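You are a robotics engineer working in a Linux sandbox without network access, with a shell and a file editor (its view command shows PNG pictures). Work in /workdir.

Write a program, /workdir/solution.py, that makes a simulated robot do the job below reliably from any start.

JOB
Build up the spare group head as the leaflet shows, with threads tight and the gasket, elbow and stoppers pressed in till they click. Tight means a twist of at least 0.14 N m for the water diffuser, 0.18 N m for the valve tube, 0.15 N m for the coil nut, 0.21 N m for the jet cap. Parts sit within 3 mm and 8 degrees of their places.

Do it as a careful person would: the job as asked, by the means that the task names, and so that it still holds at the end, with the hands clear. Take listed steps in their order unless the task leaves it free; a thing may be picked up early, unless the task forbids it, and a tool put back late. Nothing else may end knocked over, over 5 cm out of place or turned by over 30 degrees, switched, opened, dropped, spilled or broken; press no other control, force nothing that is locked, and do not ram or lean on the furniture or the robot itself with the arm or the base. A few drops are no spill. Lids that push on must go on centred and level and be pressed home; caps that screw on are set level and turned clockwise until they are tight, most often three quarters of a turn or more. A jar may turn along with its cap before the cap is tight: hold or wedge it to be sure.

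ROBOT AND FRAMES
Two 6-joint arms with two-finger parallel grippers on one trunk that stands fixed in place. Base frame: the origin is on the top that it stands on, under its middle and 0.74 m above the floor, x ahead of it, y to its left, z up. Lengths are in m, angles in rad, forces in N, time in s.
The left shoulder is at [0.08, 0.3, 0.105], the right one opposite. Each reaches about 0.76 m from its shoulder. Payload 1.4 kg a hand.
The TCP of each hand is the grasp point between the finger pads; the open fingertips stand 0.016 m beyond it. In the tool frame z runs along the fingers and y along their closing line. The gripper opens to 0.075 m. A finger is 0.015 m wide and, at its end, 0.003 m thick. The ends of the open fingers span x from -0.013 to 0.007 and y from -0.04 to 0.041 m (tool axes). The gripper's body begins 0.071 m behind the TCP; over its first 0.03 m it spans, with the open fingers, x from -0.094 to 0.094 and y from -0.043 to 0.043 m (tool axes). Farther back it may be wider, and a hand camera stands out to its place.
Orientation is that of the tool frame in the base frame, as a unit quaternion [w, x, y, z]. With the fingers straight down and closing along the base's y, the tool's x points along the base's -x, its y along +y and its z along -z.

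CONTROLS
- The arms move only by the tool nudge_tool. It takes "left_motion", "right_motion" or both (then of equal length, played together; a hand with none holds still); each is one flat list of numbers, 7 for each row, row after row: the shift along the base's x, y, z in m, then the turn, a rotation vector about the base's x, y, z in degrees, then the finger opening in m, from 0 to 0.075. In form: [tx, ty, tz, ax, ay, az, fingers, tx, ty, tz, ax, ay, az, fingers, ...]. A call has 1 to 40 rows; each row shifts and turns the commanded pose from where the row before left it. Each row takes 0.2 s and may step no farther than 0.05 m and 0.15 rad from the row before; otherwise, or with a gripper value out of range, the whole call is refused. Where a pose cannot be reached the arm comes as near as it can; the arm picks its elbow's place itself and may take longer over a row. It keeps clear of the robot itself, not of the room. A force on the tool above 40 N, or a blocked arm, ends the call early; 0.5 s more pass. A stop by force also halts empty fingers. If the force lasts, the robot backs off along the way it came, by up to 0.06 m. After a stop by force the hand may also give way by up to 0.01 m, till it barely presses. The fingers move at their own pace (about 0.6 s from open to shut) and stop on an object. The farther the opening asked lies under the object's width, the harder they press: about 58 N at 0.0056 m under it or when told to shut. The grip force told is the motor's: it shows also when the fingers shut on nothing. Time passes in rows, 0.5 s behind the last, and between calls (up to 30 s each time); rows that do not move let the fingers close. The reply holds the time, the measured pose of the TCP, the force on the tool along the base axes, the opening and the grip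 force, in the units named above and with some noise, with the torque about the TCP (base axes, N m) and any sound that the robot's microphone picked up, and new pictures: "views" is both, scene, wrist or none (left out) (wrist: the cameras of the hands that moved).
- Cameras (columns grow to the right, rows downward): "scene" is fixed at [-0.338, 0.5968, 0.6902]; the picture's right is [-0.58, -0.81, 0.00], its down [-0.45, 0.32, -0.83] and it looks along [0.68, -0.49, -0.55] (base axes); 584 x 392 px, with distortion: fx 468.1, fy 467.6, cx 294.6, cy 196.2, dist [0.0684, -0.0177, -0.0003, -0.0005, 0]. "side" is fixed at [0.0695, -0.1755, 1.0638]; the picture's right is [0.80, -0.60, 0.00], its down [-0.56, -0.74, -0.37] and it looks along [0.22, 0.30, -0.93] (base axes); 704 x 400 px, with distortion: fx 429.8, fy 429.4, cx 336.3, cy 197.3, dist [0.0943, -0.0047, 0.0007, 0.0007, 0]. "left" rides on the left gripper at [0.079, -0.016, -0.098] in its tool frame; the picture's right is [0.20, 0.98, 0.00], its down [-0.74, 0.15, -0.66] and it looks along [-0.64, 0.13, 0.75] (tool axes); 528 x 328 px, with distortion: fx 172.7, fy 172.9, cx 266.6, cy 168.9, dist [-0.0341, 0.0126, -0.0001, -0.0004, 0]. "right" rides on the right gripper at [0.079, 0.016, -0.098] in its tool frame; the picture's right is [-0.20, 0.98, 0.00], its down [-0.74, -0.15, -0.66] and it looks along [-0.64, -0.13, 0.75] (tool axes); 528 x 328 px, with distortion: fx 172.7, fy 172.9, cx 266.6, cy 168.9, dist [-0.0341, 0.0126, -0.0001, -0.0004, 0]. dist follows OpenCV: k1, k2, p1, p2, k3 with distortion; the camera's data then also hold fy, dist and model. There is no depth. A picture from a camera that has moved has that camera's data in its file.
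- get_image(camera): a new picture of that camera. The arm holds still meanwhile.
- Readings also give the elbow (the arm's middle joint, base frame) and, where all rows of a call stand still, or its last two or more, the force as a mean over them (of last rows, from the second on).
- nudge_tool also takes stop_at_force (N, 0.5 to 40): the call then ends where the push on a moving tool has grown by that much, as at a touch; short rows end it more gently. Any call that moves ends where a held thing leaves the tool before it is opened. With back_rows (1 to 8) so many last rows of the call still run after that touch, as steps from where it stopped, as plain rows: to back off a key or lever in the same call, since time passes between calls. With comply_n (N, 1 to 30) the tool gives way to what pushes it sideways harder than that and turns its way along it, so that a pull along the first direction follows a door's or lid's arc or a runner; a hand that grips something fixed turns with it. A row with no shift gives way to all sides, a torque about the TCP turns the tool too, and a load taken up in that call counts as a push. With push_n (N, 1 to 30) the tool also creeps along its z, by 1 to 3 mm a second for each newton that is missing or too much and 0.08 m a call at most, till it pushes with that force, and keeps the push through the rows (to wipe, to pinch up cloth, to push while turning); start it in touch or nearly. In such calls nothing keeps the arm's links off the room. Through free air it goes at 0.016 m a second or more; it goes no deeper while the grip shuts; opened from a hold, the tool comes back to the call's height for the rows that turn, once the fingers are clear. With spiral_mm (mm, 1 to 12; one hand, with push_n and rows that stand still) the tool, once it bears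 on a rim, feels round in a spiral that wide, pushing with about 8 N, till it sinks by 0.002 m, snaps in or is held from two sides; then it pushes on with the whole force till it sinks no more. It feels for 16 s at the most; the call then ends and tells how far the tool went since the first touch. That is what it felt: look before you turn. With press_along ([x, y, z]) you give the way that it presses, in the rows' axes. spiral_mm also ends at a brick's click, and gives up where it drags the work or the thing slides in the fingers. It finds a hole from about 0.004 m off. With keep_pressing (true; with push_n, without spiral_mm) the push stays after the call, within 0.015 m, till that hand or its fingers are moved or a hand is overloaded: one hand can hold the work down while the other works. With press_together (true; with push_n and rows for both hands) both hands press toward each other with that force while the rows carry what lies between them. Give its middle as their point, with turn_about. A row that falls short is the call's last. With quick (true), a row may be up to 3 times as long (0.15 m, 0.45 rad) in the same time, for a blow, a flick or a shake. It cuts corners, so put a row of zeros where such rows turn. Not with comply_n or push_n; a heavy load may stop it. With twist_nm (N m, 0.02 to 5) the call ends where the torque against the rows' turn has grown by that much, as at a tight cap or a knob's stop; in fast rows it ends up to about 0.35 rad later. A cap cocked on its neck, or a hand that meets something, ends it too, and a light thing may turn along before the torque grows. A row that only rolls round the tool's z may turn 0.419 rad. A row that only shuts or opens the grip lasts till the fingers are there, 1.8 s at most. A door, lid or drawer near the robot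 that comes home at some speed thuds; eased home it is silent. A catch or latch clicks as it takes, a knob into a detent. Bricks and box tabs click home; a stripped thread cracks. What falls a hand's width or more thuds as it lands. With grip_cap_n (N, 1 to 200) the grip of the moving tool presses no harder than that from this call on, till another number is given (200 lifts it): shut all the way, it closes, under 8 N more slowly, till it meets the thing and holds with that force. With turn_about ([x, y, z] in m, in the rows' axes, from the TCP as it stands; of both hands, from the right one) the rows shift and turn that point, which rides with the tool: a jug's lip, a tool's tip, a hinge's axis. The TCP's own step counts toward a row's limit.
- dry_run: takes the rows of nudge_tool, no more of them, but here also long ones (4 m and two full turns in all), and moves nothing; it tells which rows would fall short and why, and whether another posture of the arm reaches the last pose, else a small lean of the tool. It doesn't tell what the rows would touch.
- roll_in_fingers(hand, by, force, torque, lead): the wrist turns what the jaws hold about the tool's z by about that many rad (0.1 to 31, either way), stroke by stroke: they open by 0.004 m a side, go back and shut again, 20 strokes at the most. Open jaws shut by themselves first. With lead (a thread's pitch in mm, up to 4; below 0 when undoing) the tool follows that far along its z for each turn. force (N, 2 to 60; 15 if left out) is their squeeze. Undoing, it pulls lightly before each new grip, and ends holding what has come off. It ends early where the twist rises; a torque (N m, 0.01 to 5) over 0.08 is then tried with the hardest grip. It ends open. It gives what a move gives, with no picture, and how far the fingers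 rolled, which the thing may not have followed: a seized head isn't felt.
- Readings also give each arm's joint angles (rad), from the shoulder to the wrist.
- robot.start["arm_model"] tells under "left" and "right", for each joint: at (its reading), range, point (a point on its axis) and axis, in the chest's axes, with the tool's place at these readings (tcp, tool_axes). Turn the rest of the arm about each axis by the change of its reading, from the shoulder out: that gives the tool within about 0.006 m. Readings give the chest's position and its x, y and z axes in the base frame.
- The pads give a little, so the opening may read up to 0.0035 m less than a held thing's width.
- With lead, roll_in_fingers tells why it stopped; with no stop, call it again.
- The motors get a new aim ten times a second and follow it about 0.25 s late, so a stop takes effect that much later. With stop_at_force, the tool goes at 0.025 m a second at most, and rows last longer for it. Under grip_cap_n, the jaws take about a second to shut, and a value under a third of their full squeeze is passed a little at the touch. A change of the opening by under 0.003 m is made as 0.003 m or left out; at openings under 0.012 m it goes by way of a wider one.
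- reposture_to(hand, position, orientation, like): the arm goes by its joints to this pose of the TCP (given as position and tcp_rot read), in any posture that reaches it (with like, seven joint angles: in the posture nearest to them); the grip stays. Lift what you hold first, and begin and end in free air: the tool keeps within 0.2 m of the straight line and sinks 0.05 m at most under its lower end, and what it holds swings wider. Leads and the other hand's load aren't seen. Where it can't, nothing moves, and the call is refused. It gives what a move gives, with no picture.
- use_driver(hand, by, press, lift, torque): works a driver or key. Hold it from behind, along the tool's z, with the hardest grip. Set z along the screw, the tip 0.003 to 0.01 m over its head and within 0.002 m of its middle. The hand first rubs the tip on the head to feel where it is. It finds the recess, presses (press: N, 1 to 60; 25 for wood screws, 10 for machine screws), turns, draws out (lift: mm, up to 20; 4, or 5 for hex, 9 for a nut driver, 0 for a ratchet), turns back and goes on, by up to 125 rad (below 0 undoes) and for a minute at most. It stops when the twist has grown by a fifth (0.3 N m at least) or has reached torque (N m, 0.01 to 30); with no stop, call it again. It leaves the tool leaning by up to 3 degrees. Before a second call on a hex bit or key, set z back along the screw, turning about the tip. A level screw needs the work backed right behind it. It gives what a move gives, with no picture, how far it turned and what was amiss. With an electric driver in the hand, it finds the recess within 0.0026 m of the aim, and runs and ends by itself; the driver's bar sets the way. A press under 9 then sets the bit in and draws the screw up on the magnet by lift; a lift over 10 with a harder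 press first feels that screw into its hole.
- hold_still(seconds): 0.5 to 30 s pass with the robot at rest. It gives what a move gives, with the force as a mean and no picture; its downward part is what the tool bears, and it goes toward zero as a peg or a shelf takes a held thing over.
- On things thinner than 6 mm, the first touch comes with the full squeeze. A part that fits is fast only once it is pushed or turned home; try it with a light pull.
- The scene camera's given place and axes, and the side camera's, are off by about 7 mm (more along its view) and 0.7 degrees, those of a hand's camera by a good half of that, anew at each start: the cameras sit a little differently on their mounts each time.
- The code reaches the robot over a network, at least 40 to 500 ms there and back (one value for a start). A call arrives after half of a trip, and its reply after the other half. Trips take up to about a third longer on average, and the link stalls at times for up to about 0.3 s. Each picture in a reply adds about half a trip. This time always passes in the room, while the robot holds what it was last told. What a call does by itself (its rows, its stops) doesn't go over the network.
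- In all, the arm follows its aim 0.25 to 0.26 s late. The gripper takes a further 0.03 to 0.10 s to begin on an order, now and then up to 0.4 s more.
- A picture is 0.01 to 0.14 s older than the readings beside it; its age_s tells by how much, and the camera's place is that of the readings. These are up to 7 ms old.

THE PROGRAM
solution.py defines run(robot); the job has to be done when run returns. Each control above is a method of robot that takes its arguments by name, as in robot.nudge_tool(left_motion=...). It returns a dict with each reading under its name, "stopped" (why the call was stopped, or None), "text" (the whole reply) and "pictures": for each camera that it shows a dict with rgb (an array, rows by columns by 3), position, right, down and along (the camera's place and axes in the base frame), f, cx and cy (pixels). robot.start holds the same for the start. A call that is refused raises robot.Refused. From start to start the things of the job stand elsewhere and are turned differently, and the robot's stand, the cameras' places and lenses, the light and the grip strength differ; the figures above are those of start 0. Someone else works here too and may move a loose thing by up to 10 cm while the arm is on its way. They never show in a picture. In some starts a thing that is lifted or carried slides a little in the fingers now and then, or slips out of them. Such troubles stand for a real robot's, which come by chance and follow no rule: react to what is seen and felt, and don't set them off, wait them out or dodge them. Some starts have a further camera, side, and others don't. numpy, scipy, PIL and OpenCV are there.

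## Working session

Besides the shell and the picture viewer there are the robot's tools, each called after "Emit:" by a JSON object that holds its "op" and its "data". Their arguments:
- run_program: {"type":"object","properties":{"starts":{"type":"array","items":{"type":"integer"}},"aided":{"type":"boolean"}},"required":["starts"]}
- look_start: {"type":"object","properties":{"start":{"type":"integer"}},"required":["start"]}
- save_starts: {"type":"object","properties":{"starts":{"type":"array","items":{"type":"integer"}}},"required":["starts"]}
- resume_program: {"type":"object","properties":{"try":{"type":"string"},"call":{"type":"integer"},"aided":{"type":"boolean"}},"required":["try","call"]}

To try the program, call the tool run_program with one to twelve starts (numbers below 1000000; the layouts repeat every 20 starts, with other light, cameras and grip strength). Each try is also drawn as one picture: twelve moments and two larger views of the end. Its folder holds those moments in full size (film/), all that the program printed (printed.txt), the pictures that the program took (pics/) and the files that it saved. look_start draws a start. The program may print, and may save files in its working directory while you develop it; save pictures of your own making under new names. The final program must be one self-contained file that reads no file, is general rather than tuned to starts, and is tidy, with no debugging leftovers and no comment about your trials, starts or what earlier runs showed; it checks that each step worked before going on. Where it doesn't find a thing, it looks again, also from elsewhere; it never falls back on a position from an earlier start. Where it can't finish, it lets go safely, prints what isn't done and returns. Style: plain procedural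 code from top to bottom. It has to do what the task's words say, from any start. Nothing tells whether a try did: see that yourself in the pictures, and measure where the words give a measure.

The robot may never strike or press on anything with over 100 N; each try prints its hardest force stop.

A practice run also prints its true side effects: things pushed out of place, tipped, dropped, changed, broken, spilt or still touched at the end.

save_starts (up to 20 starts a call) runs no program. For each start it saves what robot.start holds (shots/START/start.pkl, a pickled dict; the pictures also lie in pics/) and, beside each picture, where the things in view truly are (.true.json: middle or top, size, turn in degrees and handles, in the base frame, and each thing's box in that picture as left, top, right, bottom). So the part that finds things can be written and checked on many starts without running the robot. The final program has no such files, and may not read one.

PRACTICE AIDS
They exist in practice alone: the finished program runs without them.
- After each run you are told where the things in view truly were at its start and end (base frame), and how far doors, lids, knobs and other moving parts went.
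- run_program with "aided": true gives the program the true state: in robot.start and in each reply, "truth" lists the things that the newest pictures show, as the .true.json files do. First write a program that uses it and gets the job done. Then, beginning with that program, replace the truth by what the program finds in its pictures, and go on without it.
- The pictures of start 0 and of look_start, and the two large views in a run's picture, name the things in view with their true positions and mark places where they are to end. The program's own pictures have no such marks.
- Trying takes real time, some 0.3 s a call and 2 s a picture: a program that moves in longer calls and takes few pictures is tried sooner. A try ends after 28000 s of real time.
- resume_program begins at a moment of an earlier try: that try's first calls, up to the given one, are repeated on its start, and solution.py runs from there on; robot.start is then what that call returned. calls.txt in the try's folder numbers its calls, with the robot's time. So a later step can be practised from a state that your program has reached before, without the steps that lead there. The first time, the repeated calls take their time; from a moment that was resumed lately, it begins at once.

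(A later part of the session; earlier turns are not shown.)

```bash
cd /workdir/dev/src; cat f_survey.py f_tracing.py
```

```text
# ---------------------------------------------------------------- finding the head and the trays

# Where the left hand looks from: x, y, z, heading, lean, opening. The right hand does the mirror image.
LOOKOUTS = [(300, 300, 140, 0, 0, 75), (270, 460, 150, 0, 0, 75), (250, 480, 150, 70, 0, 75), (245, 330, 140, 20, 0, 30),
            (300, 360, 130, -85, 0, 75), (290, 170, 130, -100, 0, 75), (270, 140, 140, 0, 0, 75),
            (230, 100, 110, -40, 25, 30), (200, 100, 130, 20, 0, 75), (290, 260, 160, 40, 15, 75)]


def chroma(colours):
    """Green against red and blue against green, whatever the brightness."""
    return np.diff(np.log(colours + 8), axis=-1)


def map_points(z, every=2):
    rows, columns = np.mgrid[:CELLS[0]:every, :CELLS[1]:every]
    return np.dstack([CORNER[0] + CELL * columns, CORNER[1] + CELL * rows, z + 0 * rows])


def glimpse(view, points, farthest=520):
    """The picture's colours at these points, and how much each counts."""
    ahead = moved(inv(view.camera), points)
    spots = pixels(view, ahead)
    distance = norm(ahead, axis=-1)
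    weight = nearest(view.free, spots) * (ahead[..., 2] > 0.4 * distance) * (distance < farthest) * (250 / distance) ** 3
    return sample(view.image, spots), weight


def learn_tint(hand, views):
    """Notes the table's colour, which is the greenest around, as this hand's camera shows it."""
    points = grid(np.arange(120, 380, 8), np.arange(-500, 500, 8), [0])
    tints = np.vstack([chroma(colours[weight > 0]) for colours, weight in (glimpse(view, points) for view in views)])
    green = tints[:, 0] - tints[:, 1]
    hand.tint = np.median(tints[green > np.percentile(green, 70)], axis=0)
    for _ in range(3):
        hand.tint = np.median(tints[norm(tints - hand.tint, axis=1) < 0.06], axis=0)


def table_and_blue(view, points):
    """Whether the points look like the table, whether like the trays and the head's plate, and their weights."""
    colours, weight = glimpse(view, points)
    tint = chroma(colours) - view.hand.tint
    return norm(tint, axis=-1) < 0.075, (tint[..., 1] > 0.11) & (tint[..., 0] > -0.17), weight


def colour_maps(views):
    total = np.zeros((3, *map_points(0).shape[:2]), "f4")
    for view in views:
        table, blue, weight = table_and_blue(view, map_points(4))
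        total += weight * np.array([table, blue, 1 + 0 * weight])
    return total[:2] / (total[2] + 0.05), total[2] / (total[2] + 0.05)


def best_rectangle(inside, around, halves, allowed):
    """The pose of the rectangle that is best filled by one map and framed by the other."""
    offsets = 2 * CELL * np.dstack(np.mgrid[-42:43, -42:43][::-1])
    best = -np.inf, None
    for yaw in range(-90, 90, 4):
        beyond = (np.abs(offsets @ at(yaw=yaw)[:2, :2]) - halves).max(2)
        kernels = [mask / mask.sum() for mask in (beyond < 0, (beyond > 0) & (beyond < 20))]
        merit = allowed * (cv2.filter2D(inside, -1, kernels[0]) + cv2.filter2D(around, -1, kernels[1]) / 2)
        cell = np.unravel_index(merit.argmax(), merit.shape)
        best = max(best, (merit[cell], at(*map_points(0)[cell], yaw)), key=lambda choice: choice[0])
    return best[1]


def body_shape(body):
    return built() if body == "head" else TRAY


def in_sight(view, body):
    """How much of the body the picture shows, weighted by how near it is."""
    corners = body_shape(body)[0].corners
    points = grid(*np.linspace(corners.min(0), corners.max(0), 9).T, [10])
    return np.minimum(glimpse(view, moved(body_pose(body), points))[1], 1).mean()


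def adjust(views, bodies, method, reaches):
    """Fits the calibration and the bodies' places to all the pictures at once."""
    belief, before = inv(job.doubt), job.state
    for reach in reaches:
        square, pull = belief.copy(), belief @ (before - job.state)
        for view in views:
            place_view(view)
            for body in bodies:
                if in_sight(view, body) > 0.05:
                    slopes, noise = body_doubt(view, body)
                    more = method(view, body_shape(body), body_pose(body), reach)
                    share = slopes.T @ inv(more[0] @ noise + np.eye(6) * max(1, reach / 2) ** 2 * 4)
                    square, pull = square + share @ more[0] @ slopes, pull + share @ more[1]
        job.state = job.state + np.linalg.solve(square, pull)
    job.doubt = inv(square)
    for view in views:
        place_view(view)


def likeness(views, body, pose, method):
    """How well a body that is put at this pose can be laid on the three pictures that show it best."""
    total = 0
    put_body(body, pose, 10, 4)
    for view in sorted(views, key=lambda view: -in_sight(view, body))[:3]:
        slopes, noise = body_doubt(view, body)
        total += fit([view], body_shape(body), pose, slopes @ job.doubt @ slopes.T + noise, (25, 20, 12, 8, 5, 3), method=method).total
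    return total


def find_bodies(views, bodies, radius):
    """Finds these bodies afresh, this far from where they were: roughly by colour, then exactly by their edges."""
    (table, blue), known = colour_maps(views)
    points, filled = map_points(0), known - table + blue / 2
    near = (points[..., 0] > 150) & (points[..., 0] < 420)
    for body, side in (("left tray", 1), ("right tray", -1), ("head", 0)):
        if body in bodies:
            allowed = near & (side * points[..., 1] > 60 if side else np.abs(points[..., 1]) < 300)
            allowed &= norm(points - body_pose(body)[:3, 3], axis=2) < radius
            rough = best_rectangle(blue if side else filled, table, body_shape(body)[0].corners.max(0), allowed)
            ways = [rough, rough @ at(yaw=90)][:1 + abs(side)]
            put_body(body, max(ways, key=lambda pose: likeness(views, body, pose, by_colour)), 15, 6)
        filled[(np.abs(moved(inv(body_pose(body)), points)[..., :2]) < TRAY[0].corners.max(0)).all(2)] = 0
    adjust(views, bodies, by_colour, (30, 25, 20, 15, 10, 7, 5, 4, 3))
    if "head" in bodies:
        near = [view for view in views if in_sight(view, "head") > 0.15]
        ways = [sum(fit([view], built(), body_pose("head") @ at(yaw=yaw), spread(2, 2, 2, 0.5, 0.5, 0.5)).total
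                    for view in near) for yaw in (0, 180)]
        job.state[BODIES["head"]][2] += np.pi * np.argmax(ways)
        adjust(near, ["head"], by_edges, (3, 2, 2))
    for view in views:
        place_view(view)


def within(body, points, grow=0):
    half = body_shape(body)[0].corners.max(0)
    return (np.abs(moved(inv(body_pose(body)), points)[..., :2]) < half + grow).all(-1)


def map_ground(views):
    """Maps the furniture: whatever else covers the table, and the bench that begins behind its far edge."""
    points, votes = map_points(0, 1), 0
    for view in views:
        table, _, weight = table_and_blue(view, points)
        votes += table * np.minimum(weight, 0.5)
    table = cv2.morphologyEx((votes > 0.3).astype("u1"), cv2.MORPH_OPEN, round_kernel(10))
    _, labels, sizes, _ = cv2.connectedComponentsWithStats(table)
    table = labels == 1 + sizes[1:, cv2.CC_STAT_AREA].argmax()
    x, y = points[..., 0], points[..., 1]
    ends = [np.median((x * table).max(1)[np.abs(y[:, 0] - middle) < 150]) for middle in (-200, 200)]
    beyond = x - np.mean(ends) - y * (ends[1] - ends[0]) / 400
    covered = ~table & (beyond < 0) & (x > 130) & ~np.any([within(body, points, 8) for body in BODIES], axis=0)
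    covered = cv2.dilate(cv2.morphologyEx(covered.astype("u1"), cv2.MORPH_OPEN, round_kernel(50)), round_kernel(10))
    inside = CELL * cv2.distanceTransform(covered, cv2.DIST_L2, 3)
    job.ground = np.maximum(covered * np.clip(38 + inside / 2, 48, 105), 400 * (beyond > 28)).astype("f4")
    job.bare = (job.ground == 0) & (beyond < 0) & (x > 110)


def steady(view):
    """Shifts the picture's camera a little, so that the bodies in it lie exactly where they are known to be."""
    belief, tool, shift = inv(2 * JITTER), view.tool, np.zeros(6)
    bodies = [body for body in BODIES if in_sight(view, body) > 0.05]
    for reach in (5, 3, 2):
        square, pull = belief.copy(), -belief @ shift
        for body in bodies:
            across = -carry_twist(inv(body_pose(body)) @ view.tool)
            more = by_colour(view, body_shape(body), body_pose(body), reach)
            square, pull = square + across.T @ more[0] @ across / 2, pull + across.T @ more[1] / 2
        shift += np.linalg.solve(square, pull)
        view.tool = tool @ twist(shift)
        view.camera = view.tool @ view.mount


def best_views(views, place, most=5):
    points = place + grid([-12, 12], [-12, 12], [12])
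    weights = [(glimpse(view, points)[1] * visible(view, points)).mean() for view in views]
    return [views[index] for index in np.argsort(weights)[::-1][:most] if weights[index] > 0.2]


# ---------------------------------------------------------------- finding the parts

MIDDLE = np.array([280, 0, 0])
LIKELY, SURE = 0.36, 0.55


def height_of(name):
    return max(solid.high for solid in SHAPES[name] if solid.frame is None)


def girth_of(name):
    return max(solid.radius for solid in SHAPES[name])


def period_of(name):
    """After how many degrees a part looks the same again; nought if it is round."""
    return next(360 if how.keyed else how.turn for how in LEAFLET if how.name == name)


def support(points):
    """The height of what a part would stand on."""
    return np.select([within("head", points), within("left tray", points) | within("right tray", points)],
                     [HEAD[0].high, FLOOR], 0)


def hue(views, name, poses):
    """How well the colours fit the part's own in each pose, from nought to one."""
    solid, own = SHAPES[name][0], np.array(TINTS.get(name, PLAIN))
    radius = (solid.hole + solid.radius) / 2 if solid.hole else solid.radius * (0.75 if name == "valve tube" else 0.4)
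    spots = circle(solid.middle, radius, solid.high - 1, 99)[::2, :3]
    points = spots @ np.swapaxes(poses[:, :3, :3], 1, 2) + poses[:, None, :3, 3]
    total, count = np.zeros(len(poses)), 1
    for view in views:
        colours, weight = glimpse(view, points)
        weight = weight * visible(view, points)
        miss = norm(chroma(colours) - view.hand.tint - own, axis=-1) / (0.05 + 0.3 * norm(own - PLAIN))
        total, count = total + ((weight > 0) * np.exp(-miss ** 2 / 2)).sum(1), count + (weight > 0).sum(1)
    return total / count


def ways_to_rest(name, lying):
    """The poses in which a part may rest on a level top at the origin."""
    if lying:
        tipped = at(-height_of(name) / 2, 0, 0.9 * girth_of(name)) @ twist([0, 0, 0, 0, np.pi / 2, 0])
        return [at(yaw=yaw) @ tipped for yaw in range(0, 360, 15)]
    ways = [at(yaw=yaw) for yaw in {0: [0], 60: [0, 30], 360: [0, 22, 45, 67]}[period_of(name)]]
    return ways + [at(z=PEG_TOP - FLOOR)] * (height_of(name) < 4)


def polish(views, name, pose, sigma=2):
    """Lays a part that rests at a known height on the pictures."""
    shape, period, standing = SHAPES[name], period_of(name), tilt_of(pose) < 45
    place, turned = at(*pose[:3, 3]), at(*-pose[:3, 3]) @ pose
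    yaws = np.arange(0, period or 1, 7.5) if standing else span(10, 5)
    for _ in range(2):
        tries = [place @ at(*shift) @ turned for shift in grid(span(1.5 * sigma, 1), span(1.5 * sigma, 1))]
        total, count = scores(views, shape, place @ turned, tries, 3)
        place = at(*tries[np.argmax(total / np.sqrt(count + 10))][:3, 3])
        if len(yaws) == 1:
            break
        tries = [at(yaw=yaw) @ turned for yaw in yaws]
        turned = max(tries, key=lambda turn: np.subtract(*scores(views, shape, place @ turn, [place @ turn], 3) * np.c_[1, 0.1].T))
        yaws = span(5, 5)
    level = carry_twist(inv(turned))
    doubt = level @ spread(sigma, sigma, 0.5, 0.3, 0.3, 5 if period or not standing else 0.01) @ level.T
    found = fit(views, shape, place @ turned, doubt, (2, 1.5, 1.5))
    found.merit = found.match + 0.35 * hue(views, name, found.pose[None])[0]
    return found


def vacant(part, places):
    """Whether the other parts leave room for this one at these places."""
    free = np.ones(len(places), bool)
    for other in job.parts:
        if other is not part and other.pose is not None:
            apart = norm(places[:, :2] - middle_of(other)[:2], axis=1)
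            free &= apart > girth_of(other.name) * 0.8 + girth_of(part.name) * 0.7
    return free


def free_places(part, middle, radius):
    """The places near the middle where the part may stand."""
    places = grid(span(radius, 3), span(radius, 3), [0]) + [*middle[:2], 0]
    places = places[nearest(job.bare, cells(places))]
    places[:, 2] = support(places)
    barred = within("head", places, -8)
    if part.handled:
        barred = hidden(built()[1:], np.array([0, 0, 1e5]), moved(inv(body_pose("head")), places), 3)
    return places[vacant(part, places) & ~barred]


def middle_of(part):
    return moved(part.pose, [0, 0, height_of(part.name) / 2])


def sightings(views, part, places, lying=False, most=5):
    """The likeliest poses of the part among these places, the best first."""
    shape, rough = SHAPES[part.name], []
    tiles, labels = np.unique(places[:, :2] // 75, axis=0, return_inverse=True)
    for label in range(len(tiles)):
        own = places[labels.ravel() == label]
        near = best_views(views, own.mean(0), 4)
        for way in ways_to_rest(part.name, lying) if near else []:
            poses = np.tile(way, (len(own), 1, 1))
            poses[:, :3, 3] += own
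            colour = hue(near, part.name, poses)
            poses, colour = poses[colour > 0.12], colour[colour > 0.12]
            if len(poses):
                total, count = scores(near, shape, at(*own.mean(0)) @ way, poses, max(3, girth_of(part.name) / 3))
                merit = total / (count + 10) + 0.2 * colour
                rough += [(merit[index], poses[index]) for index in np.argsort(-merit)[:12]]
    found = []
    for _, pose in sorted(rough, key=lambda choice: -choice[0]):
        if len(found) < most and all(norm(pose[:3, 3] - other.pose[:3, 3]) > 7 for other in found):
            found.append(polish(best_views(views, pose[:3, 3]), part.name, pose))
    return sorted(found, key=lambda one: -one.merit)


def candidates(views, part, middle, radius):
    """The likeliest poses of the part near the middle, standing or lying, the best first."""
    places = free_places(part, middle, radius)
    found = sightings(views, part, places)
    if height_of(part.name) > girth_of(part.name) * 1.3 and (part.handled or not found or found[0].merit < SURE):
        found += sightings(views, part, places, lying=True)
    return sorted(found, key=lambda one: -one.merit)


def find_parts(views, parts):
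    """Gives each of these parts the best sighting that no other part explains better."""
    choices = [(found, part) for part in parts for found in candidates(views, part, MIDDLE, 700)]
    for found, part in sorted(choices, key=lambda choice: -choice[0].merit):
        if part.pose is None and found.merit > LIKELY and vacant(part, found.pose[None, :3, 3])[0]:
            part.pose = found.pose
            FOUND(part, found)  #dev


def prepare(views):
    """Makes the pictures ready for finding parts in them."""
    for view in views:
        steady(view)
        view.blockers = [(built(), body_pose("head"))]
    return views


def survey():
    """Looks the table over with both hands, calibrates them, and finds the head, the trays and the parts."""
    views = [new_view(hand, job.reply) for hand in job.hands]
    for hand in job.hands:
        own = []
        for x, y, z, heading, lean, width in LOOKOUTS:
            own.append(look(hand, posture([x, hand.side * y, z], hand.side * heading, lean), width=width, pace=45))
        move(hand, parking(hand), pace=45)
        calibrate_mount(hand, own[:5])
        for view in own:
            aim_view(view)
        learn_tint(hand, own)
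        views += own
    for view in views:
        aim_view(view)
    find_bodies(views, BODIES, 1000)
    map_ground(views)
    prepare(views)
    for names in BY_SIZE:
        find_parts(views, [part for part in job.parts if part.name in names])


def look_around(places, turns=(-70, 0, 70)):
    """Pictures of these places from several sides, each by the nearest empty hand."""
    views = []
    for place, turn in itertools.product(places, turns):
        hand = min(job.hands, key=lambda hand: (hand.held is not None, norm(place[:2] - hand.base)))
        radial = bearing(place[:2] - hand.base)
        choices = grid(np.arange(170, 520, 25), span(30, 7.5), place[2] + np.array([80, 100, 125, 155]), [-15, 0, 15, 30])
        poses = np.array([posture(polar(hand, out, radial + swing, z, 0)[:3, 3], radial + turn, lean)
                          for out, swing, z, lean in choices])
        ahead = (inv(poses @ hand.camera) @ [*place, 1])[:, :3]
        cost = norm(ahead, axis=1) + 250 * norm(ahead / norm(ahead, axis=1)[:, None] - [0, -0.3, 0.954], axis=1)
        map_room(hand, least=50)
        cost[~(reach_margin(hand, poses) > 3) | (clearance(hand, poses, 75, 2) < 5)] = np.inf
        if np.isfinite(cost.min()):
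            views.append(new_view(hand, travel(hand, poses[cost.argmin()], 75, rest=2, views="wrist")))
    return views


def find_again(body):
    """Finds a body that has been moved, and takes along the parts that were on it."""
    before = body_pose(body)
    riders = [part for part in job.parts if part.pose is not None and within(body, middle_of(part))]
    find_bodies(look_around(before[:3, 3] + grid([0], [-70, 70], [30])), [body], 140)
    if body != "head":
        put_body(body, body_pose(body) @ at(yaw=180 * (before[:2, 0] @ body_pose(body)[:2, 0] < 0)), 1.5, 0.7)
    for part in riders:
        part.pose = body_pose(body) @ inv(before) @ part.pose
    note("  found again", body, (body_pose(body) - before)[:2, 3].round(), round(yaw_of(inv(before) @ body_pose(body))))  #dev


def search_views(places):
    """Looks round these places, and goes after any body that is not where it was."""
    views = look_around([np.array([*place[:2], 15]) for place in places])
    for body in BODIES:
        showing = [view for view in views if in_sight(view, body) > 0.25]
        if showing and all(observe(view, body) is None for view in showing):
            find_again(body)
    return prepare(views)


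def look_for(part):
    """Searches for a part ever more widely from where it was last, and looks closely at whatever resembles it."""
    part.pose, last, best = None, part.last, SimpleNamespace(merit=LIKELY, pose=None)
    ring = last + np.array([[0, 130, 0], [0, -130, 0], [-100, 0, 0]])
    everywhere = grid([250], [-480, -330, -170, 0, 170, 330, 480], [0])
    for places, radius in (([last], 125), (ring, 250), (everywhere, 1000)):
        for found in candidates(search_views(places), part, last, radius)[:3]:
            place = found.pose[:3, 3]
            if len(places) == 1 and norm((place - last)[:2]) < 5:
                found.merit += 0.12
            elif found.merit > 0.3 and (len(places) > 1 or norm((place - last)[:2]) > 45):
                found = max(candidates(search_views([place]), part, place, 25), key=lambda one: one.merit, default=best)
            note("  candidate", found.pose if found.pose is None else found.pose[:3, 3].round(), "%.2f" % found.merit, true_local(part.name))  #dev
            best = max(best, found, key=lambda one: one.merit)
            if best.merit > SURE:
                break
        if best.merit > SURE:
            break
    if best.pose is None:
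        raise Trouble("the %s is nowhere to be seen" % part.name)
    part.pose, part.seen_closely = best.pose, True
    FOUND(part, best)  #dev


def sight_head(view):
    """Returns the head's pose as this picture shows it."""
    shift = observe(view, "head")
    if shift is None:
        believed = body_pose("head")
        put_body("head", seek([view], built(), believed, span(18, 2), span(18, 2), span(9, 1.5), spacing=6), 2, 1)
        shift = observe(view, "head")
        if shift is None:
            put_body("head", believed, 2, 1)
            job.head_lost = True
            raise Trouble("the head is not where it was")
    return shift @ body_pose("head")
```

```bash
cd /workdir/dev/src; cat g_handling.py
```

```text
# ---------------------------------------------------------------- planning a carry

def lies(part):
    return tilt_of(part.pose) > 45


def is_thin(part):
    return height_of(part.name) < 4


def leans_for(part):
    """The angles between the fingers and the part's axis that are worth trying."""
    if lies(part):
        return [side * lean for side in (1, -1) for lean in (45, 50, 55, 60, 65, 70, 80, 90, 100)]
    return [0, 5, 10, 15, 20, 25, 30, 35, 40, -10, -20]


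def grips(part, lean, lift):
    """The tool's poses, in the part's frame, in which it may hold the part."""
    how, headings = part.how, np.arange(0, 360, 10)
    if lies(part):
        headings = bearing(part.pose[2, :2]) + np.array([0, 180])
    elif how.turn == 180:
        headings = np.add.outer([90, 270], span(30, 15)).ravel()
    elif how.turn:
        headings = np.arange(0, 360, how.turn) + 90
    return np.array([posture([0, 0, how.hold], heading, lean) @ at(0, aside, how.depth - TIP - lift)
                     for heading in headings for aside in {how.aside, -how.aside}])


def pick_strain(hand, part, poses):
    return strain(hand, poses, min(75, part.how.width + 9), 30)


def place_strain(hand, part, poses, rise):
    return strain(hand, at(z=4) @ poses, part.how.width + 5, rise)


def pick_costs(hand, part):
    """For each lean of the tool, the grips with which the hand can take the part, and their costs."""
    choices = []
    for lean in leans_for(part):
        for lift in (0, 1.5, 3):
            holds = grips(part, lean, lift)
            cost = pick_strain(hand, part, part.pose @ holds) + 2 * lift
            if part.how.keyed:
                cost += np.abs([wrap(yaw_of(hold) - 90, part.how.turn) for hold in holds]) / 4
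            usable = np.flatnonzero(np.isfinite(cost)) if part.how.keyed else np.argsort(cost)[:1]
            choices += [(cost[index], holds[index]) for index in usable if np.isfinite(cost[index])]
            if np.isfinite(cost.min()):
                break
    return sorted(choices, key=lambda choice: choice[0])


def plan_carry(part, targets, rise, onward=0):
    """The least awkward way to take the part to one of the targets, coming down on it from this height."""
    best = SimpleNamespace(cost=np.inf)
    for hand in job.hands:
        map_room(hand, part)
        for pick, hold in pick_costs(hand, part):
            if pick < best.cost:
                cost = pick + place_strain(hand, part, targets @ hold, rise) + onward
                if cost.min() < best.cost:
                    best = SimpleNamespace(cost=cost.min(), hand=hand, hold=hold, target=targets[cost.argmin()])
    return best


def seats(part):
    """The poses in which the fingers may leave the part on the head."""
    how = part.how
    return np.array([body_pose("head") @ how.seat @ at(z=how.drop, yaw=yaw) for yaw in range(0, 1 if how.keyed else 360, 10)])


def approach_of(how):
    """From how high above the place where it is let go a part is brought down on the head."""
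    return how.entry - how.seat[2, 3] - how.drop + 3


def resting_places(part, level):
    """Poses on the bare table, well clear of everything, for a part that rests at the origin in the level pose."""
    map_room(job.hands[0], part)
    places = grid(np.arange(150, 420, 25), np.arange(-300, 301, 25), [0])
    room = cv2.distanceTransform(((job.heights[0] == 0) & job.bare).astype("u1"), cv2.DIST_L2, 3) * CELL
    places = places[nearest(room, cells(places)) > girth_of(part.name) + 18]
    return np.array([at(*place, yaw) @ level for place in places for yaw in range(0, 360, 20)]).reshape(-1, 4, 4)


def plan_relay(part):
    """A carry to a place on the table from which the part can then be fitted."""
    middle = middle_of(part)
    poses = resting_places(part, at(-middle[0], -middle[1], -support(middle)) @ part.pose)
    onward = np.full(len(poses), np.inf)
    for hand, lean in itertools.product(job.hands if len(poses) else [], leans_for(part)):
        map_room(hand, part)
        for hold in grips(part, lean, 1.5)[:None if lies(part) or part.how.keyed else 1]:
            fitting = place_strain(hand, part, seats(part) @ hold, approach_of(part.how) + 8).min()
            if fitting < np.inf:
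                onward = np.minimum(onward, fitting + pick_strain(hand, part, poses @ hold))
    plan = plan_carry(part, poses[onward < np.inf], 30, onward[onward < np.inf]) if np.isfinite(onward).any() else None
    if plan is None or plan.cost == np.inf:
        raise Trouble("neither arm can bring the %s to the head" % part.name)
    return plan


# ---------------------------------------------------------------- picking up and putting down

def sight_part(view, part):
    """Fits a resting part in a close picture, at the height at which that picture shows the tray or the head."""
    body = max(BODIES, key=lambda body: in_sight(view, body))
    view.blockers = loose(part)
    shift = observe(view, body) if in_sight(view, body) > 0.1 else None
    guess = part.pose
    if shift is not None:
        guess = at(*moved(shift, guess[:3, 3]) - guess[:3, 3]) @ guess
    found = polish([view], part.name, guess, 4)
    if found.match < 0.35:
        farther = polish([view], part.name, guess, 10)
        found = farther if farther.match > found.match + 0.15 else found
    found.turn = np.degrees(untwist(found.pose @ inv(guess))[5])
    found.pose = at(*found.pose[:3, 3], found.turn) @ frame(guess[:3, :3], 0)
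    return found


def holds_part(hand, part):
    return part.how.width - 5 < opening(hand) < part.how.width * 1.16 + 2


def pick_up(hand, part, hold):
    """Takes the part. Returns False without touching it if it lies otherwise than the grip was planned for."""
    how = part.how
    travel(hand, raised(part.pose @ hold, 32), min(75, how.width + 12))
    note_sag(hand)
    view = look(hand, raised(part.pose @ hold, 32), pace=8)
    found = sight_part(view, part)
    DEBUG(view, part, found, "pick")  #dev
    trusted, part.seen_closely = part.seen_closely, False
    if found.match < 0.2 and not trusted:
        part.pose = None
        raise Trouble("the %s is not where it was" % part.name)
    shifted = norm(found.pose[:3, 3] - part.pose[:3, 3])
    part.pose = found.pose if found.match > 0.1 else part.pose
    if found.match > 0.2 and (abs(found.turn) > 15 or shifted > 9):
        return False
    goal = raised(part.pose @ hold, -part.deeper)
    settle(hand, raised(goal, 12), 0.7, 3)
    if lies(part) or is_thin(part) and part.pose[2, 3] < support(middle_of(part)) + 4:
        lower(hand, raised(goal, -6))
        relax(hand)
    else:
        move(hand, goal, pace=5)
        settle(hand, goal, 0.7, 3)
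    view = look(hand, width=0, rest=8, grip_cap_n=how.squeeze)
    note("  gripped", job.robot.n, round(opening(hand), 1), job.reply[hand.name + "_grasp_force"], (where(hand)[:3, 3] - goal[:3, 3]).round(1))  #dev
    if not holds_part(hand, part):
        part.deeper = min(part.deeper + 1.5, 3) * is_thin(part)
        raise Trouble("the fingers missed the %s" % part.name)
    guess = view.tool @ at(0, (inv(hold) - inv(view.tool) @ part.pose)[1, 3], 0) @ inv(view.tool) @ part.pose
    if how.keyed:
        guess = guess @ at(yaw=max(span(9, 1), key=lambda yaw: scores(
            [view], SHAPES[part.name], guess @ at(yaw=yaw), [guess @ at(yaw=yaw)], 1)[0][0] - (yaw / 4) ** 2))
    held = carry_twist(inv(guess) @ frame(view.tool[:3, :3], guess[:3, 3]))
    found = fit([view], SHAPES[part.name], guess, held @ spread(0.8, 0.2, 0.3, 0.2, 0.5, (4 if how.turn == 60 else 0.5)) @ held.T)
    DEBUG(view, part, found, "low")  #dev
    hand.held, part.grip, part.pose, part.handled = part, inv(view.tool) @ found.pose, None, True
    part.askew = False
    see_load(hand, look(hand, raised(where(hand), 32), pace=10))
    return True


def see_load(hand, view):
    """Checks that the part is still in the fingers, and follows it if it sits otherwise in them than believed."""
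    part = hand.held
    shape, pose = SHAPES[part.name], view.tool @ part.grip
    if not holds_part(hand, part):
        raise Trouble("the %s has slipped out" % part.name)
    ahead = at(yaw=yaw_of(view.tool))[:3, 0]
    shifts = [way * ahead for way in np.r_[0, -1.5:3.6:0.5]] + [[0, 0, -slide] for slide in np.arange(2, 12, 0.5)]
    total, count = scores([view], shape, pose, [at(*shift) @ pose for shift in shifts])
    merits = total / (count + 10)
    DEBUG(view, part, SimpleNamespace(pose=pose, match=merits[0], count=count[0]), "held %s:%.2f" % (np.round([np.dot(shifts[merits.argmax()], ahead), shifts[merits.argmax()][2]], 1), merits.max()))  #dev
    if merits.max() > max(0.25, merits[0] + 0.1):
        part.grip = inv(view.tool) @ at(*shifts[merits.argmax()]) @ pose


def see_tilt(hand, view):
    """Checks that a ring has not tipped in the fingers."""
    part = hand.held
    middle, tilts = at(*moved(part.grip, [0, 0, part.how.hold])), span(35, 7)
    holds = [middle @ twist([0, 0, 0, 0, np.radians(tilt), 0]) @ inv(middle) @ part.grip for tilt in tilts]
    view.blockers = [([solid for solid in built() if solid.radius < 11], body_pose("head"))]
    merits = [fit([view], SHAPES[part.name], view.tool @ hold, spread(1, 1, 1, 1, 1, 0.01)).match for hold in holds]
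    note("  tilts", np.round(merits, 2), true_local(part.name))  #dev
    if abs(tilts[np.argmax(merits)]) > 10 and max(merits) > merits[len(tilts) // 2] + 0.1:
        part.grip, part.askew = holds[np.argmax(merits)], True
        raise Trouble("the %s has tipped in the fingers" % part.name)


def release(hand):
    """Takes the strain off and opens the fingers."""
    part = hand.held
    relax(hand)
    part.pose, hand.held = where(hand) @ part.grip, None
    part.last = middle_of(part)
    play(hand, [], min(75, opening(hand) + 8), rest=3)
    note("  open", job.robot.n, true_local(part.name))  #dev


def put_down(hand, pose):
    part = hand.held
    see_load(hand, new_view(hand, travel(hand, raised(pose, 32) @ inv(part.grip), rest=2, views="wrist")))
    settle(hand, raised(pose, 12) @ inv(part.grip), 1, 3)
    lower(hand, raised(pose, -5) @ inv(part.grip))
    release(hand)
    part.pose = at(*part.pose[:2, 3] - pose[:2, 3]) @ pose
    move(hand, raised(where(hand), 35), pace=10)


def set_aside(hand):
    """Puts the held part down on the table, upright if the arm can manage that, else as it hangs."""
    part = hand.held
    now = where(hand) @ part.grip
    level = at() if tilt_of(now) < 30 or tilt_of(part.grip) > 140 else ways_to_rest(part.name, True)[0]
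    level = level @ at(yaw=bearing(level[2, :2]) - bearing(-part.grip[2, :2]))
    poses = resting_places(part, level)
    map_room(hand, part)
    cost = place_strain(hand, part, poses @ inv(part.grip), 30) + norm(poses[:, :3, 3] - now[:3, 3], axis=1) / 50
    if not np.isfinite(cost).any():
        raise Trouble("no place to put the %s down" % part.name)
    put_down(hand, poses[cost.argmin()])


# ---------------------------------------------------------------- fitting

WIGGLES = [5.5, 7.5, 9, 10.5, 12, 13.5, 15]


def line_up(hand, seat):
    """Brings the held part over its seat, which is given in the head's frame. Returns the tool's goal on the seat."""
    part, rise = hand.held, approach_of(hand.held.how)
    goal = body_pose("head") @ seat @ inv(part.grip)
    travel(hand, raised(goal, rise + 14))
    for height in (rise + 14, rise + 1):
        note_sag(hand)
        view = look(hand, raised(goal, height), pace=8)
        see_load(hand, view)
        view.blockers = [(SHAPES[part.name], view.tool @ part.grip)] + loose()
        goal = sight_head(view) @ seat @ inv(part.grip)
    settle(hand, raised(goal, rise), 0.5)
    note("  over", job.robot.n, true_local(part.name))  #dev
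    return goal


def push(hand, goal, most, lowest=-7):
    """Bears down until something clicks, the force is this great or the tool this low. Tells whether it clicked."""
    clicks = job.clicks
    for _ in range(25):
        sink(hand, goal, 5)
        note("  push", job.robot.n, (where(hand)[:3, 3] - goal[:3, 3]).round(1), force(hand), true_local(job.current.name))  #dev
        if job.clicks > clicks or force(hand)[2] > most or height_over(hand, goal) < lowest:
            break
    return job.clicks > clicks


def work_down(hand, goal):
    """Lowers the held part lightly, circling ever wider wherever it is held up. Returns the goal beneath it."""
    part, spot, heights = hand.held, goal, [np.inf]
    how, stage, most_lag = part.how, *((2.5, 4) if is_thin(part) else (4, 5))
    while len(heights) <= len(WIGGLES):
        lower(hand, raised(spot, 0 if how.press else -3), stage, most_lag)
        height, beneath = height_over(hand, goal), at(*(where(hand) - goal)[:2, 3]) @ goal
        note("  held up", job.robot.n, (where(hand)[:3, 3] - goal[:3, 3]).round(1), "lag %.1f" % lag(hand)[2], true_local(part.name))  #dev
        if not holds_part(hand, part):
            raise Trouble("the %s has slipped out" % part.name)
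        caught = how.snug and len(heights) > 1 and height < min(heights[1], how.entry - how.seat[2, 3] + 0.5) - 1.2
        if caught or height < how.slack + part.deeper:
            return beneath
        spot = beneath if 1 < heights[-1] - height < np.inf else spot
        heights = [height] if height < heights[0] - 3 else heights + [height]
        wiggle(hand, WIGGLES[min(len(heights), len(WIGGLES)) - 1])
    raise Trouble("the %s does not go on" % part.name)


def insert(hand, seat):
    """Brings the held part on its seat, pushes it home if it is a tight fit, and lets it go."""
    part, clicks = hand.held, job.clicks
    goal = work_down(hand, line_up(hand, seat))
    if part.how.snug or part.how.press == 0 and job.clicks == clicks:
        push(hand, goal, *((24, 1) if part.how.snug else (30, -7)))
    if is_thin(part):
        see_tilt(hand, look(hand))
    part.placed, part.clicked, part.turned = True, job.clicks > clicks, 0
    release(hand)


def on_seat(views, part):
    """How well the pictures show the part on its seat, and at which height above it they show it best."""
    shape, seat = SHAPES[part.name], body_pose("head") @ part.how.seat
    seat = seat @ at(yaw=yaw_of(inv(seat) @ part.pose))
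    rises, shifts, merits = np.arange(-2, part.how.entry - part.how.seat[2, 3] + 3), grid([-1, 0, 1], [-1, 0, 1]), []
    for view in views:
        view.blockers = [(built(), body_pose("head"))]
    for rise in rises:
        total, count = scores(views, shape, raised(seat, rise), [at(*shift, rise) @ seat for shift in shifts])
        merits.append((total / (count + 10) - 0.03 * norm(shifts, axis=1)).max())
    best, seated = np.argmax(merits), np.max(np.array(merits)[rises < part.how.drop + 4])
    [DEBUG(view, part, SimpleNamespace(pose=raised(seat, rises[best]), match=merits[best], count=0), "insp %d" % rises[best]) for view in views[-2:]]  #dev
    note("  inspect", np.round(merits[:14], 2), true_local(part.name))  #dev
    return SimpleNamespace(seated=seated, match=merits[best], pose=raised(seat, rises[best]))


def inspect(part, views):
    """Checks that a part that was let go sits on its seat, with more pictures if these leave a doubt."""
    place = moved(body_pose("head") @ part.how.seat, [0, 0, height_of(part.name) / 2])
    for view in views:
        view.blockers = [(SHAPES[part.name], body_pose("head") @ part.how.seat)] + loose(part)
        view.camera = inv(sight_head(view) @ inv(body_pose("head"))) @ view.camera
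    found = on_seat(views, part)
    if found.seated > 0.2 and found.match < found.seated + 0.1:
        return
    more = look_around([place], (-60, 60))
    for view in more:
        view.camera = inv(sight_head(view) @ inv(body_pose("head"))) @ view.camera
    found = on_seat(views + more, part)
    elsewhere = candidates(views + more, part, place, 130) if found.match < 0.2 else []
    note("  elsewhere", [(one.pose[:3, 3].round(), round(one.merit, 2)) for one in elsewhere[:2]])  #dev
    if elsewhere and elsewhere[0].merit > SURE:
        part.placed, part.pose, part.last = False, None, elsewhere[0].pose[:3, 3]
        raise Trouble("the %s has fallen off" % part.name)
    if found.match > max(0.25, found.seated + 0.1):
        part.placed, part.pose = False, found.pose
        raise Trouble("the %s sits too high" % part.name)


def sweep(hand, part, width):
    """How far the hand can turn a part on the head clockwise in one stroke, and the pose to begin in."""
    best, how = SimpleNamespace(worth=0, stroke=0), part.how
    map_room(hand, part)
    for lean in (0, 10, 20, 30):
        poses = np.array([at(*part.pose[:3, 3]) @ posture([0, 0, how.hold], -heading, lean) @ at(z=how.depth - TIP)
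                          for heading in range(0, 360, 5)])
        roll = np.degrees(solve_arm(hand, poses)[:, 5])
        free = np.isfinite(strain(hand, at(z=3) @ poses, width, 0)) & (np.abs(roll) < 110)
        for first in np.flatnonzero(free):
            stroke = 5 * (np.roll(free, -first).argmin() - 1)
            if stroke - 2 * lean > best.worth:
                best = SimpleNamespace(worth=stroke - 2 * lean, stroke=stroke, start=poses[first])
        if best.stroke >= 60:
            break
    return best


def room_to_turn(hand, part, width):
    plan = sweep(hand, part, width)
    if plan.stroke < 15:
        raise Trouble("there is no room to turn the %s" % part.name)
    return plan


def turning(hand, place, angles, lead=0):
    """The commands that turn the tool clockwise about an upright axis, sinking by the lead for each degree."""
    read_true = read_pose(hand) @ inv(where(hand))
    pivot = moved(read_true, place) - offset(hand)[:3]
    return [at(*pivot - [0, 0, lead * angle]) @ frame(rotation(-np.radians(angle) * read_true[:3, 2]), 0) @ at(*-pivot) @ hand.aim
            for angle in angles]


def tighten(hand, place, aim):
    """Turns on in small steps as long as the part resists, up to this torque. Returns the most that it withstood."""
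    felt = [0]
    for count in range(14):
        felt.append(play(hand, turning(hand, place, [2]), rest=1)[hand.name + "_wrist_torque"][2])
        if min(felt[-2:]) > aim or count > 4 and max(felt[-2:]) < 0.17:
            break
    note("  tighten", np.round(felt, 2), true_local(job.current.name), true_local("solenoid coil") + true_local("valve tube") if job.current.name == "coil nut" else "")  #dev
    return np.minimum(felt[:-1], felt[1:]).max()


def stroke(hand, part, angle):
    """Grips the part and turns it by this angle, slowly near the thread's end. Tells whether it has come tight."""
    how, heading = part.how, yaw_of(where(hand))
    play(hand, [], 0, rest=5, grip_cap_n=200)
    if not holds_part(hand, part):
        part.misses += 1
        raise Trouble("the fingers missed the %s" % part.name)
    fast = np.clip(how.thread - 130 - part.turned, 0, angle) // 20 * 20
    poses = turning(hand, part.pose[:3, 3], [*np.arange(20, fast + 1, 20), *np.arange(fast + 4, angle + 1, 4)],
                    how.drop / how.thread)
    reply = play(hand, [raised(pose, -1.5 * (part.turned < 300)) for pose in poses], twist_nm=0.17)
    note("  stroke", job.robot.n, hand.name, round(part.turned), angle, (where(hand)[:3, 3] - part.pose[:3, 3]).round(1), round(opening(hand), 1), job.reply[hand.name + "_wrist_torque"], true_local(part.name), true_local("solenoid coil") if part.name == "coil nut" else "")  #dev
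    tight = reply["stopped"] and tighten(hand, part.pose[:3, 3], how.torque + how.spare) > how.torque + 0.14
    part.turned += max(20, (heading - yaw_of(where(hand)) + 60) % 360 - 60)
    if reply["stopped"]:
        relax(hand)
    play(hand, [], how.width + 12, rest=2)
    return tight


def screw(part):
    """Turns a part that sits on its thread clockwise, stroke by stroke, until it is tight. Returns the hand."""
    how, width, lead = part.how, part.how.width + 12, part.how.drop / part.how.thread
    seat, last, stalls = body_pose("head") @ how.seat, max(how.thread, part.turned) + 600, 0
    part.pose = raised(seat, max(0, how.drop - lead * part.turned))
    hand = max(job.hands, key=lambda hand: sweep(hand, part, width).worth - norm(where(hand)[:3, 3] - seat[:3, 3]) / 10)
    view = new_view(hand, travel(hand, raised(room_to_turn(hand, part, width).start, 25), width, rest=2, views="wrist"))
    view.blockers = [(SHAPES[part.name], part.pose)] + loose(part)
    seat = sight_head(view) @ how.seat
    part.pose = raised(seat, max(0, how.drop - lead * part.turned))
    settle(hand, raised(room_to_turn(hand, part, width).start, 12), 1, 2)
    while part.turned < last:
        part.pose = raised(seat, max(0, how.drop - lead * part.turned))
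        plan = room_to_turn(hand, part, width)
        move(hand, raised(plan.start, 1), pace=44, roll=22)
        settle(hand, plan.start, 1, 3)
        stalls = stalls + 1 if stroke(hand, part, plan.stroke) else 0
        if stalls > (0 if part.turned > how.thread - 100 else 2):
            note("  tight after", round(part.turned))  #dev
            return hand
    raise Trouble("the %s did not come tight" % part.name)


def press(part):
    """Pushes a part that lies on its seat home with the fingertips, from up to three sides. Returns the hand."""
    how, choices, tried = part.how, [], []
    top = how.seat @ at(z=height_of(part.name))
    for hand, lean in itertools.product(job.hands, (0, 10, 20, 30)):
        map_room(hand, part)
        poses = np.array([top @ posture([0, 0, 0], heading, lean) @ at(z=-TIP) for heading in range(0, 360, 10)])
        cost = strain(hand, at(z=12) @ body_pose("head") @ poses, how.press, 20) + 2 * parked(hand) + lean / 3
        choices += [(one, hand, pose) for one, pose in zip(cost, poses) if one < np.inf]
    for _, hand, pose in sorted(choices, key=lambda choice: choice[0]):
        if all(abs(wrap(yaw_of(pose) - heading, 180)) > 50 for heading in tried):
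            tried.append(yaw_of(pose))
            view = new_view(hand, travel(hand, raised(body_pose("head") @ pose, 30), max(how.press, 40), rest=2, views="wrist"))
            view.blockers = [(SHAPES[part.name], part.pose)] + loose(part)
            goal = sight_head(view) @ pose
            play(hand, [], how.press, rest=3)
            settle(hand, raised(goal, 14))
            part.clicked = push(hand, goal, 33)
            move(hand, raised(where(hand), 15), pace=10)
            if part.clicked:
                return hand
    raise Trouble("the %s did not click" % part.name)
```

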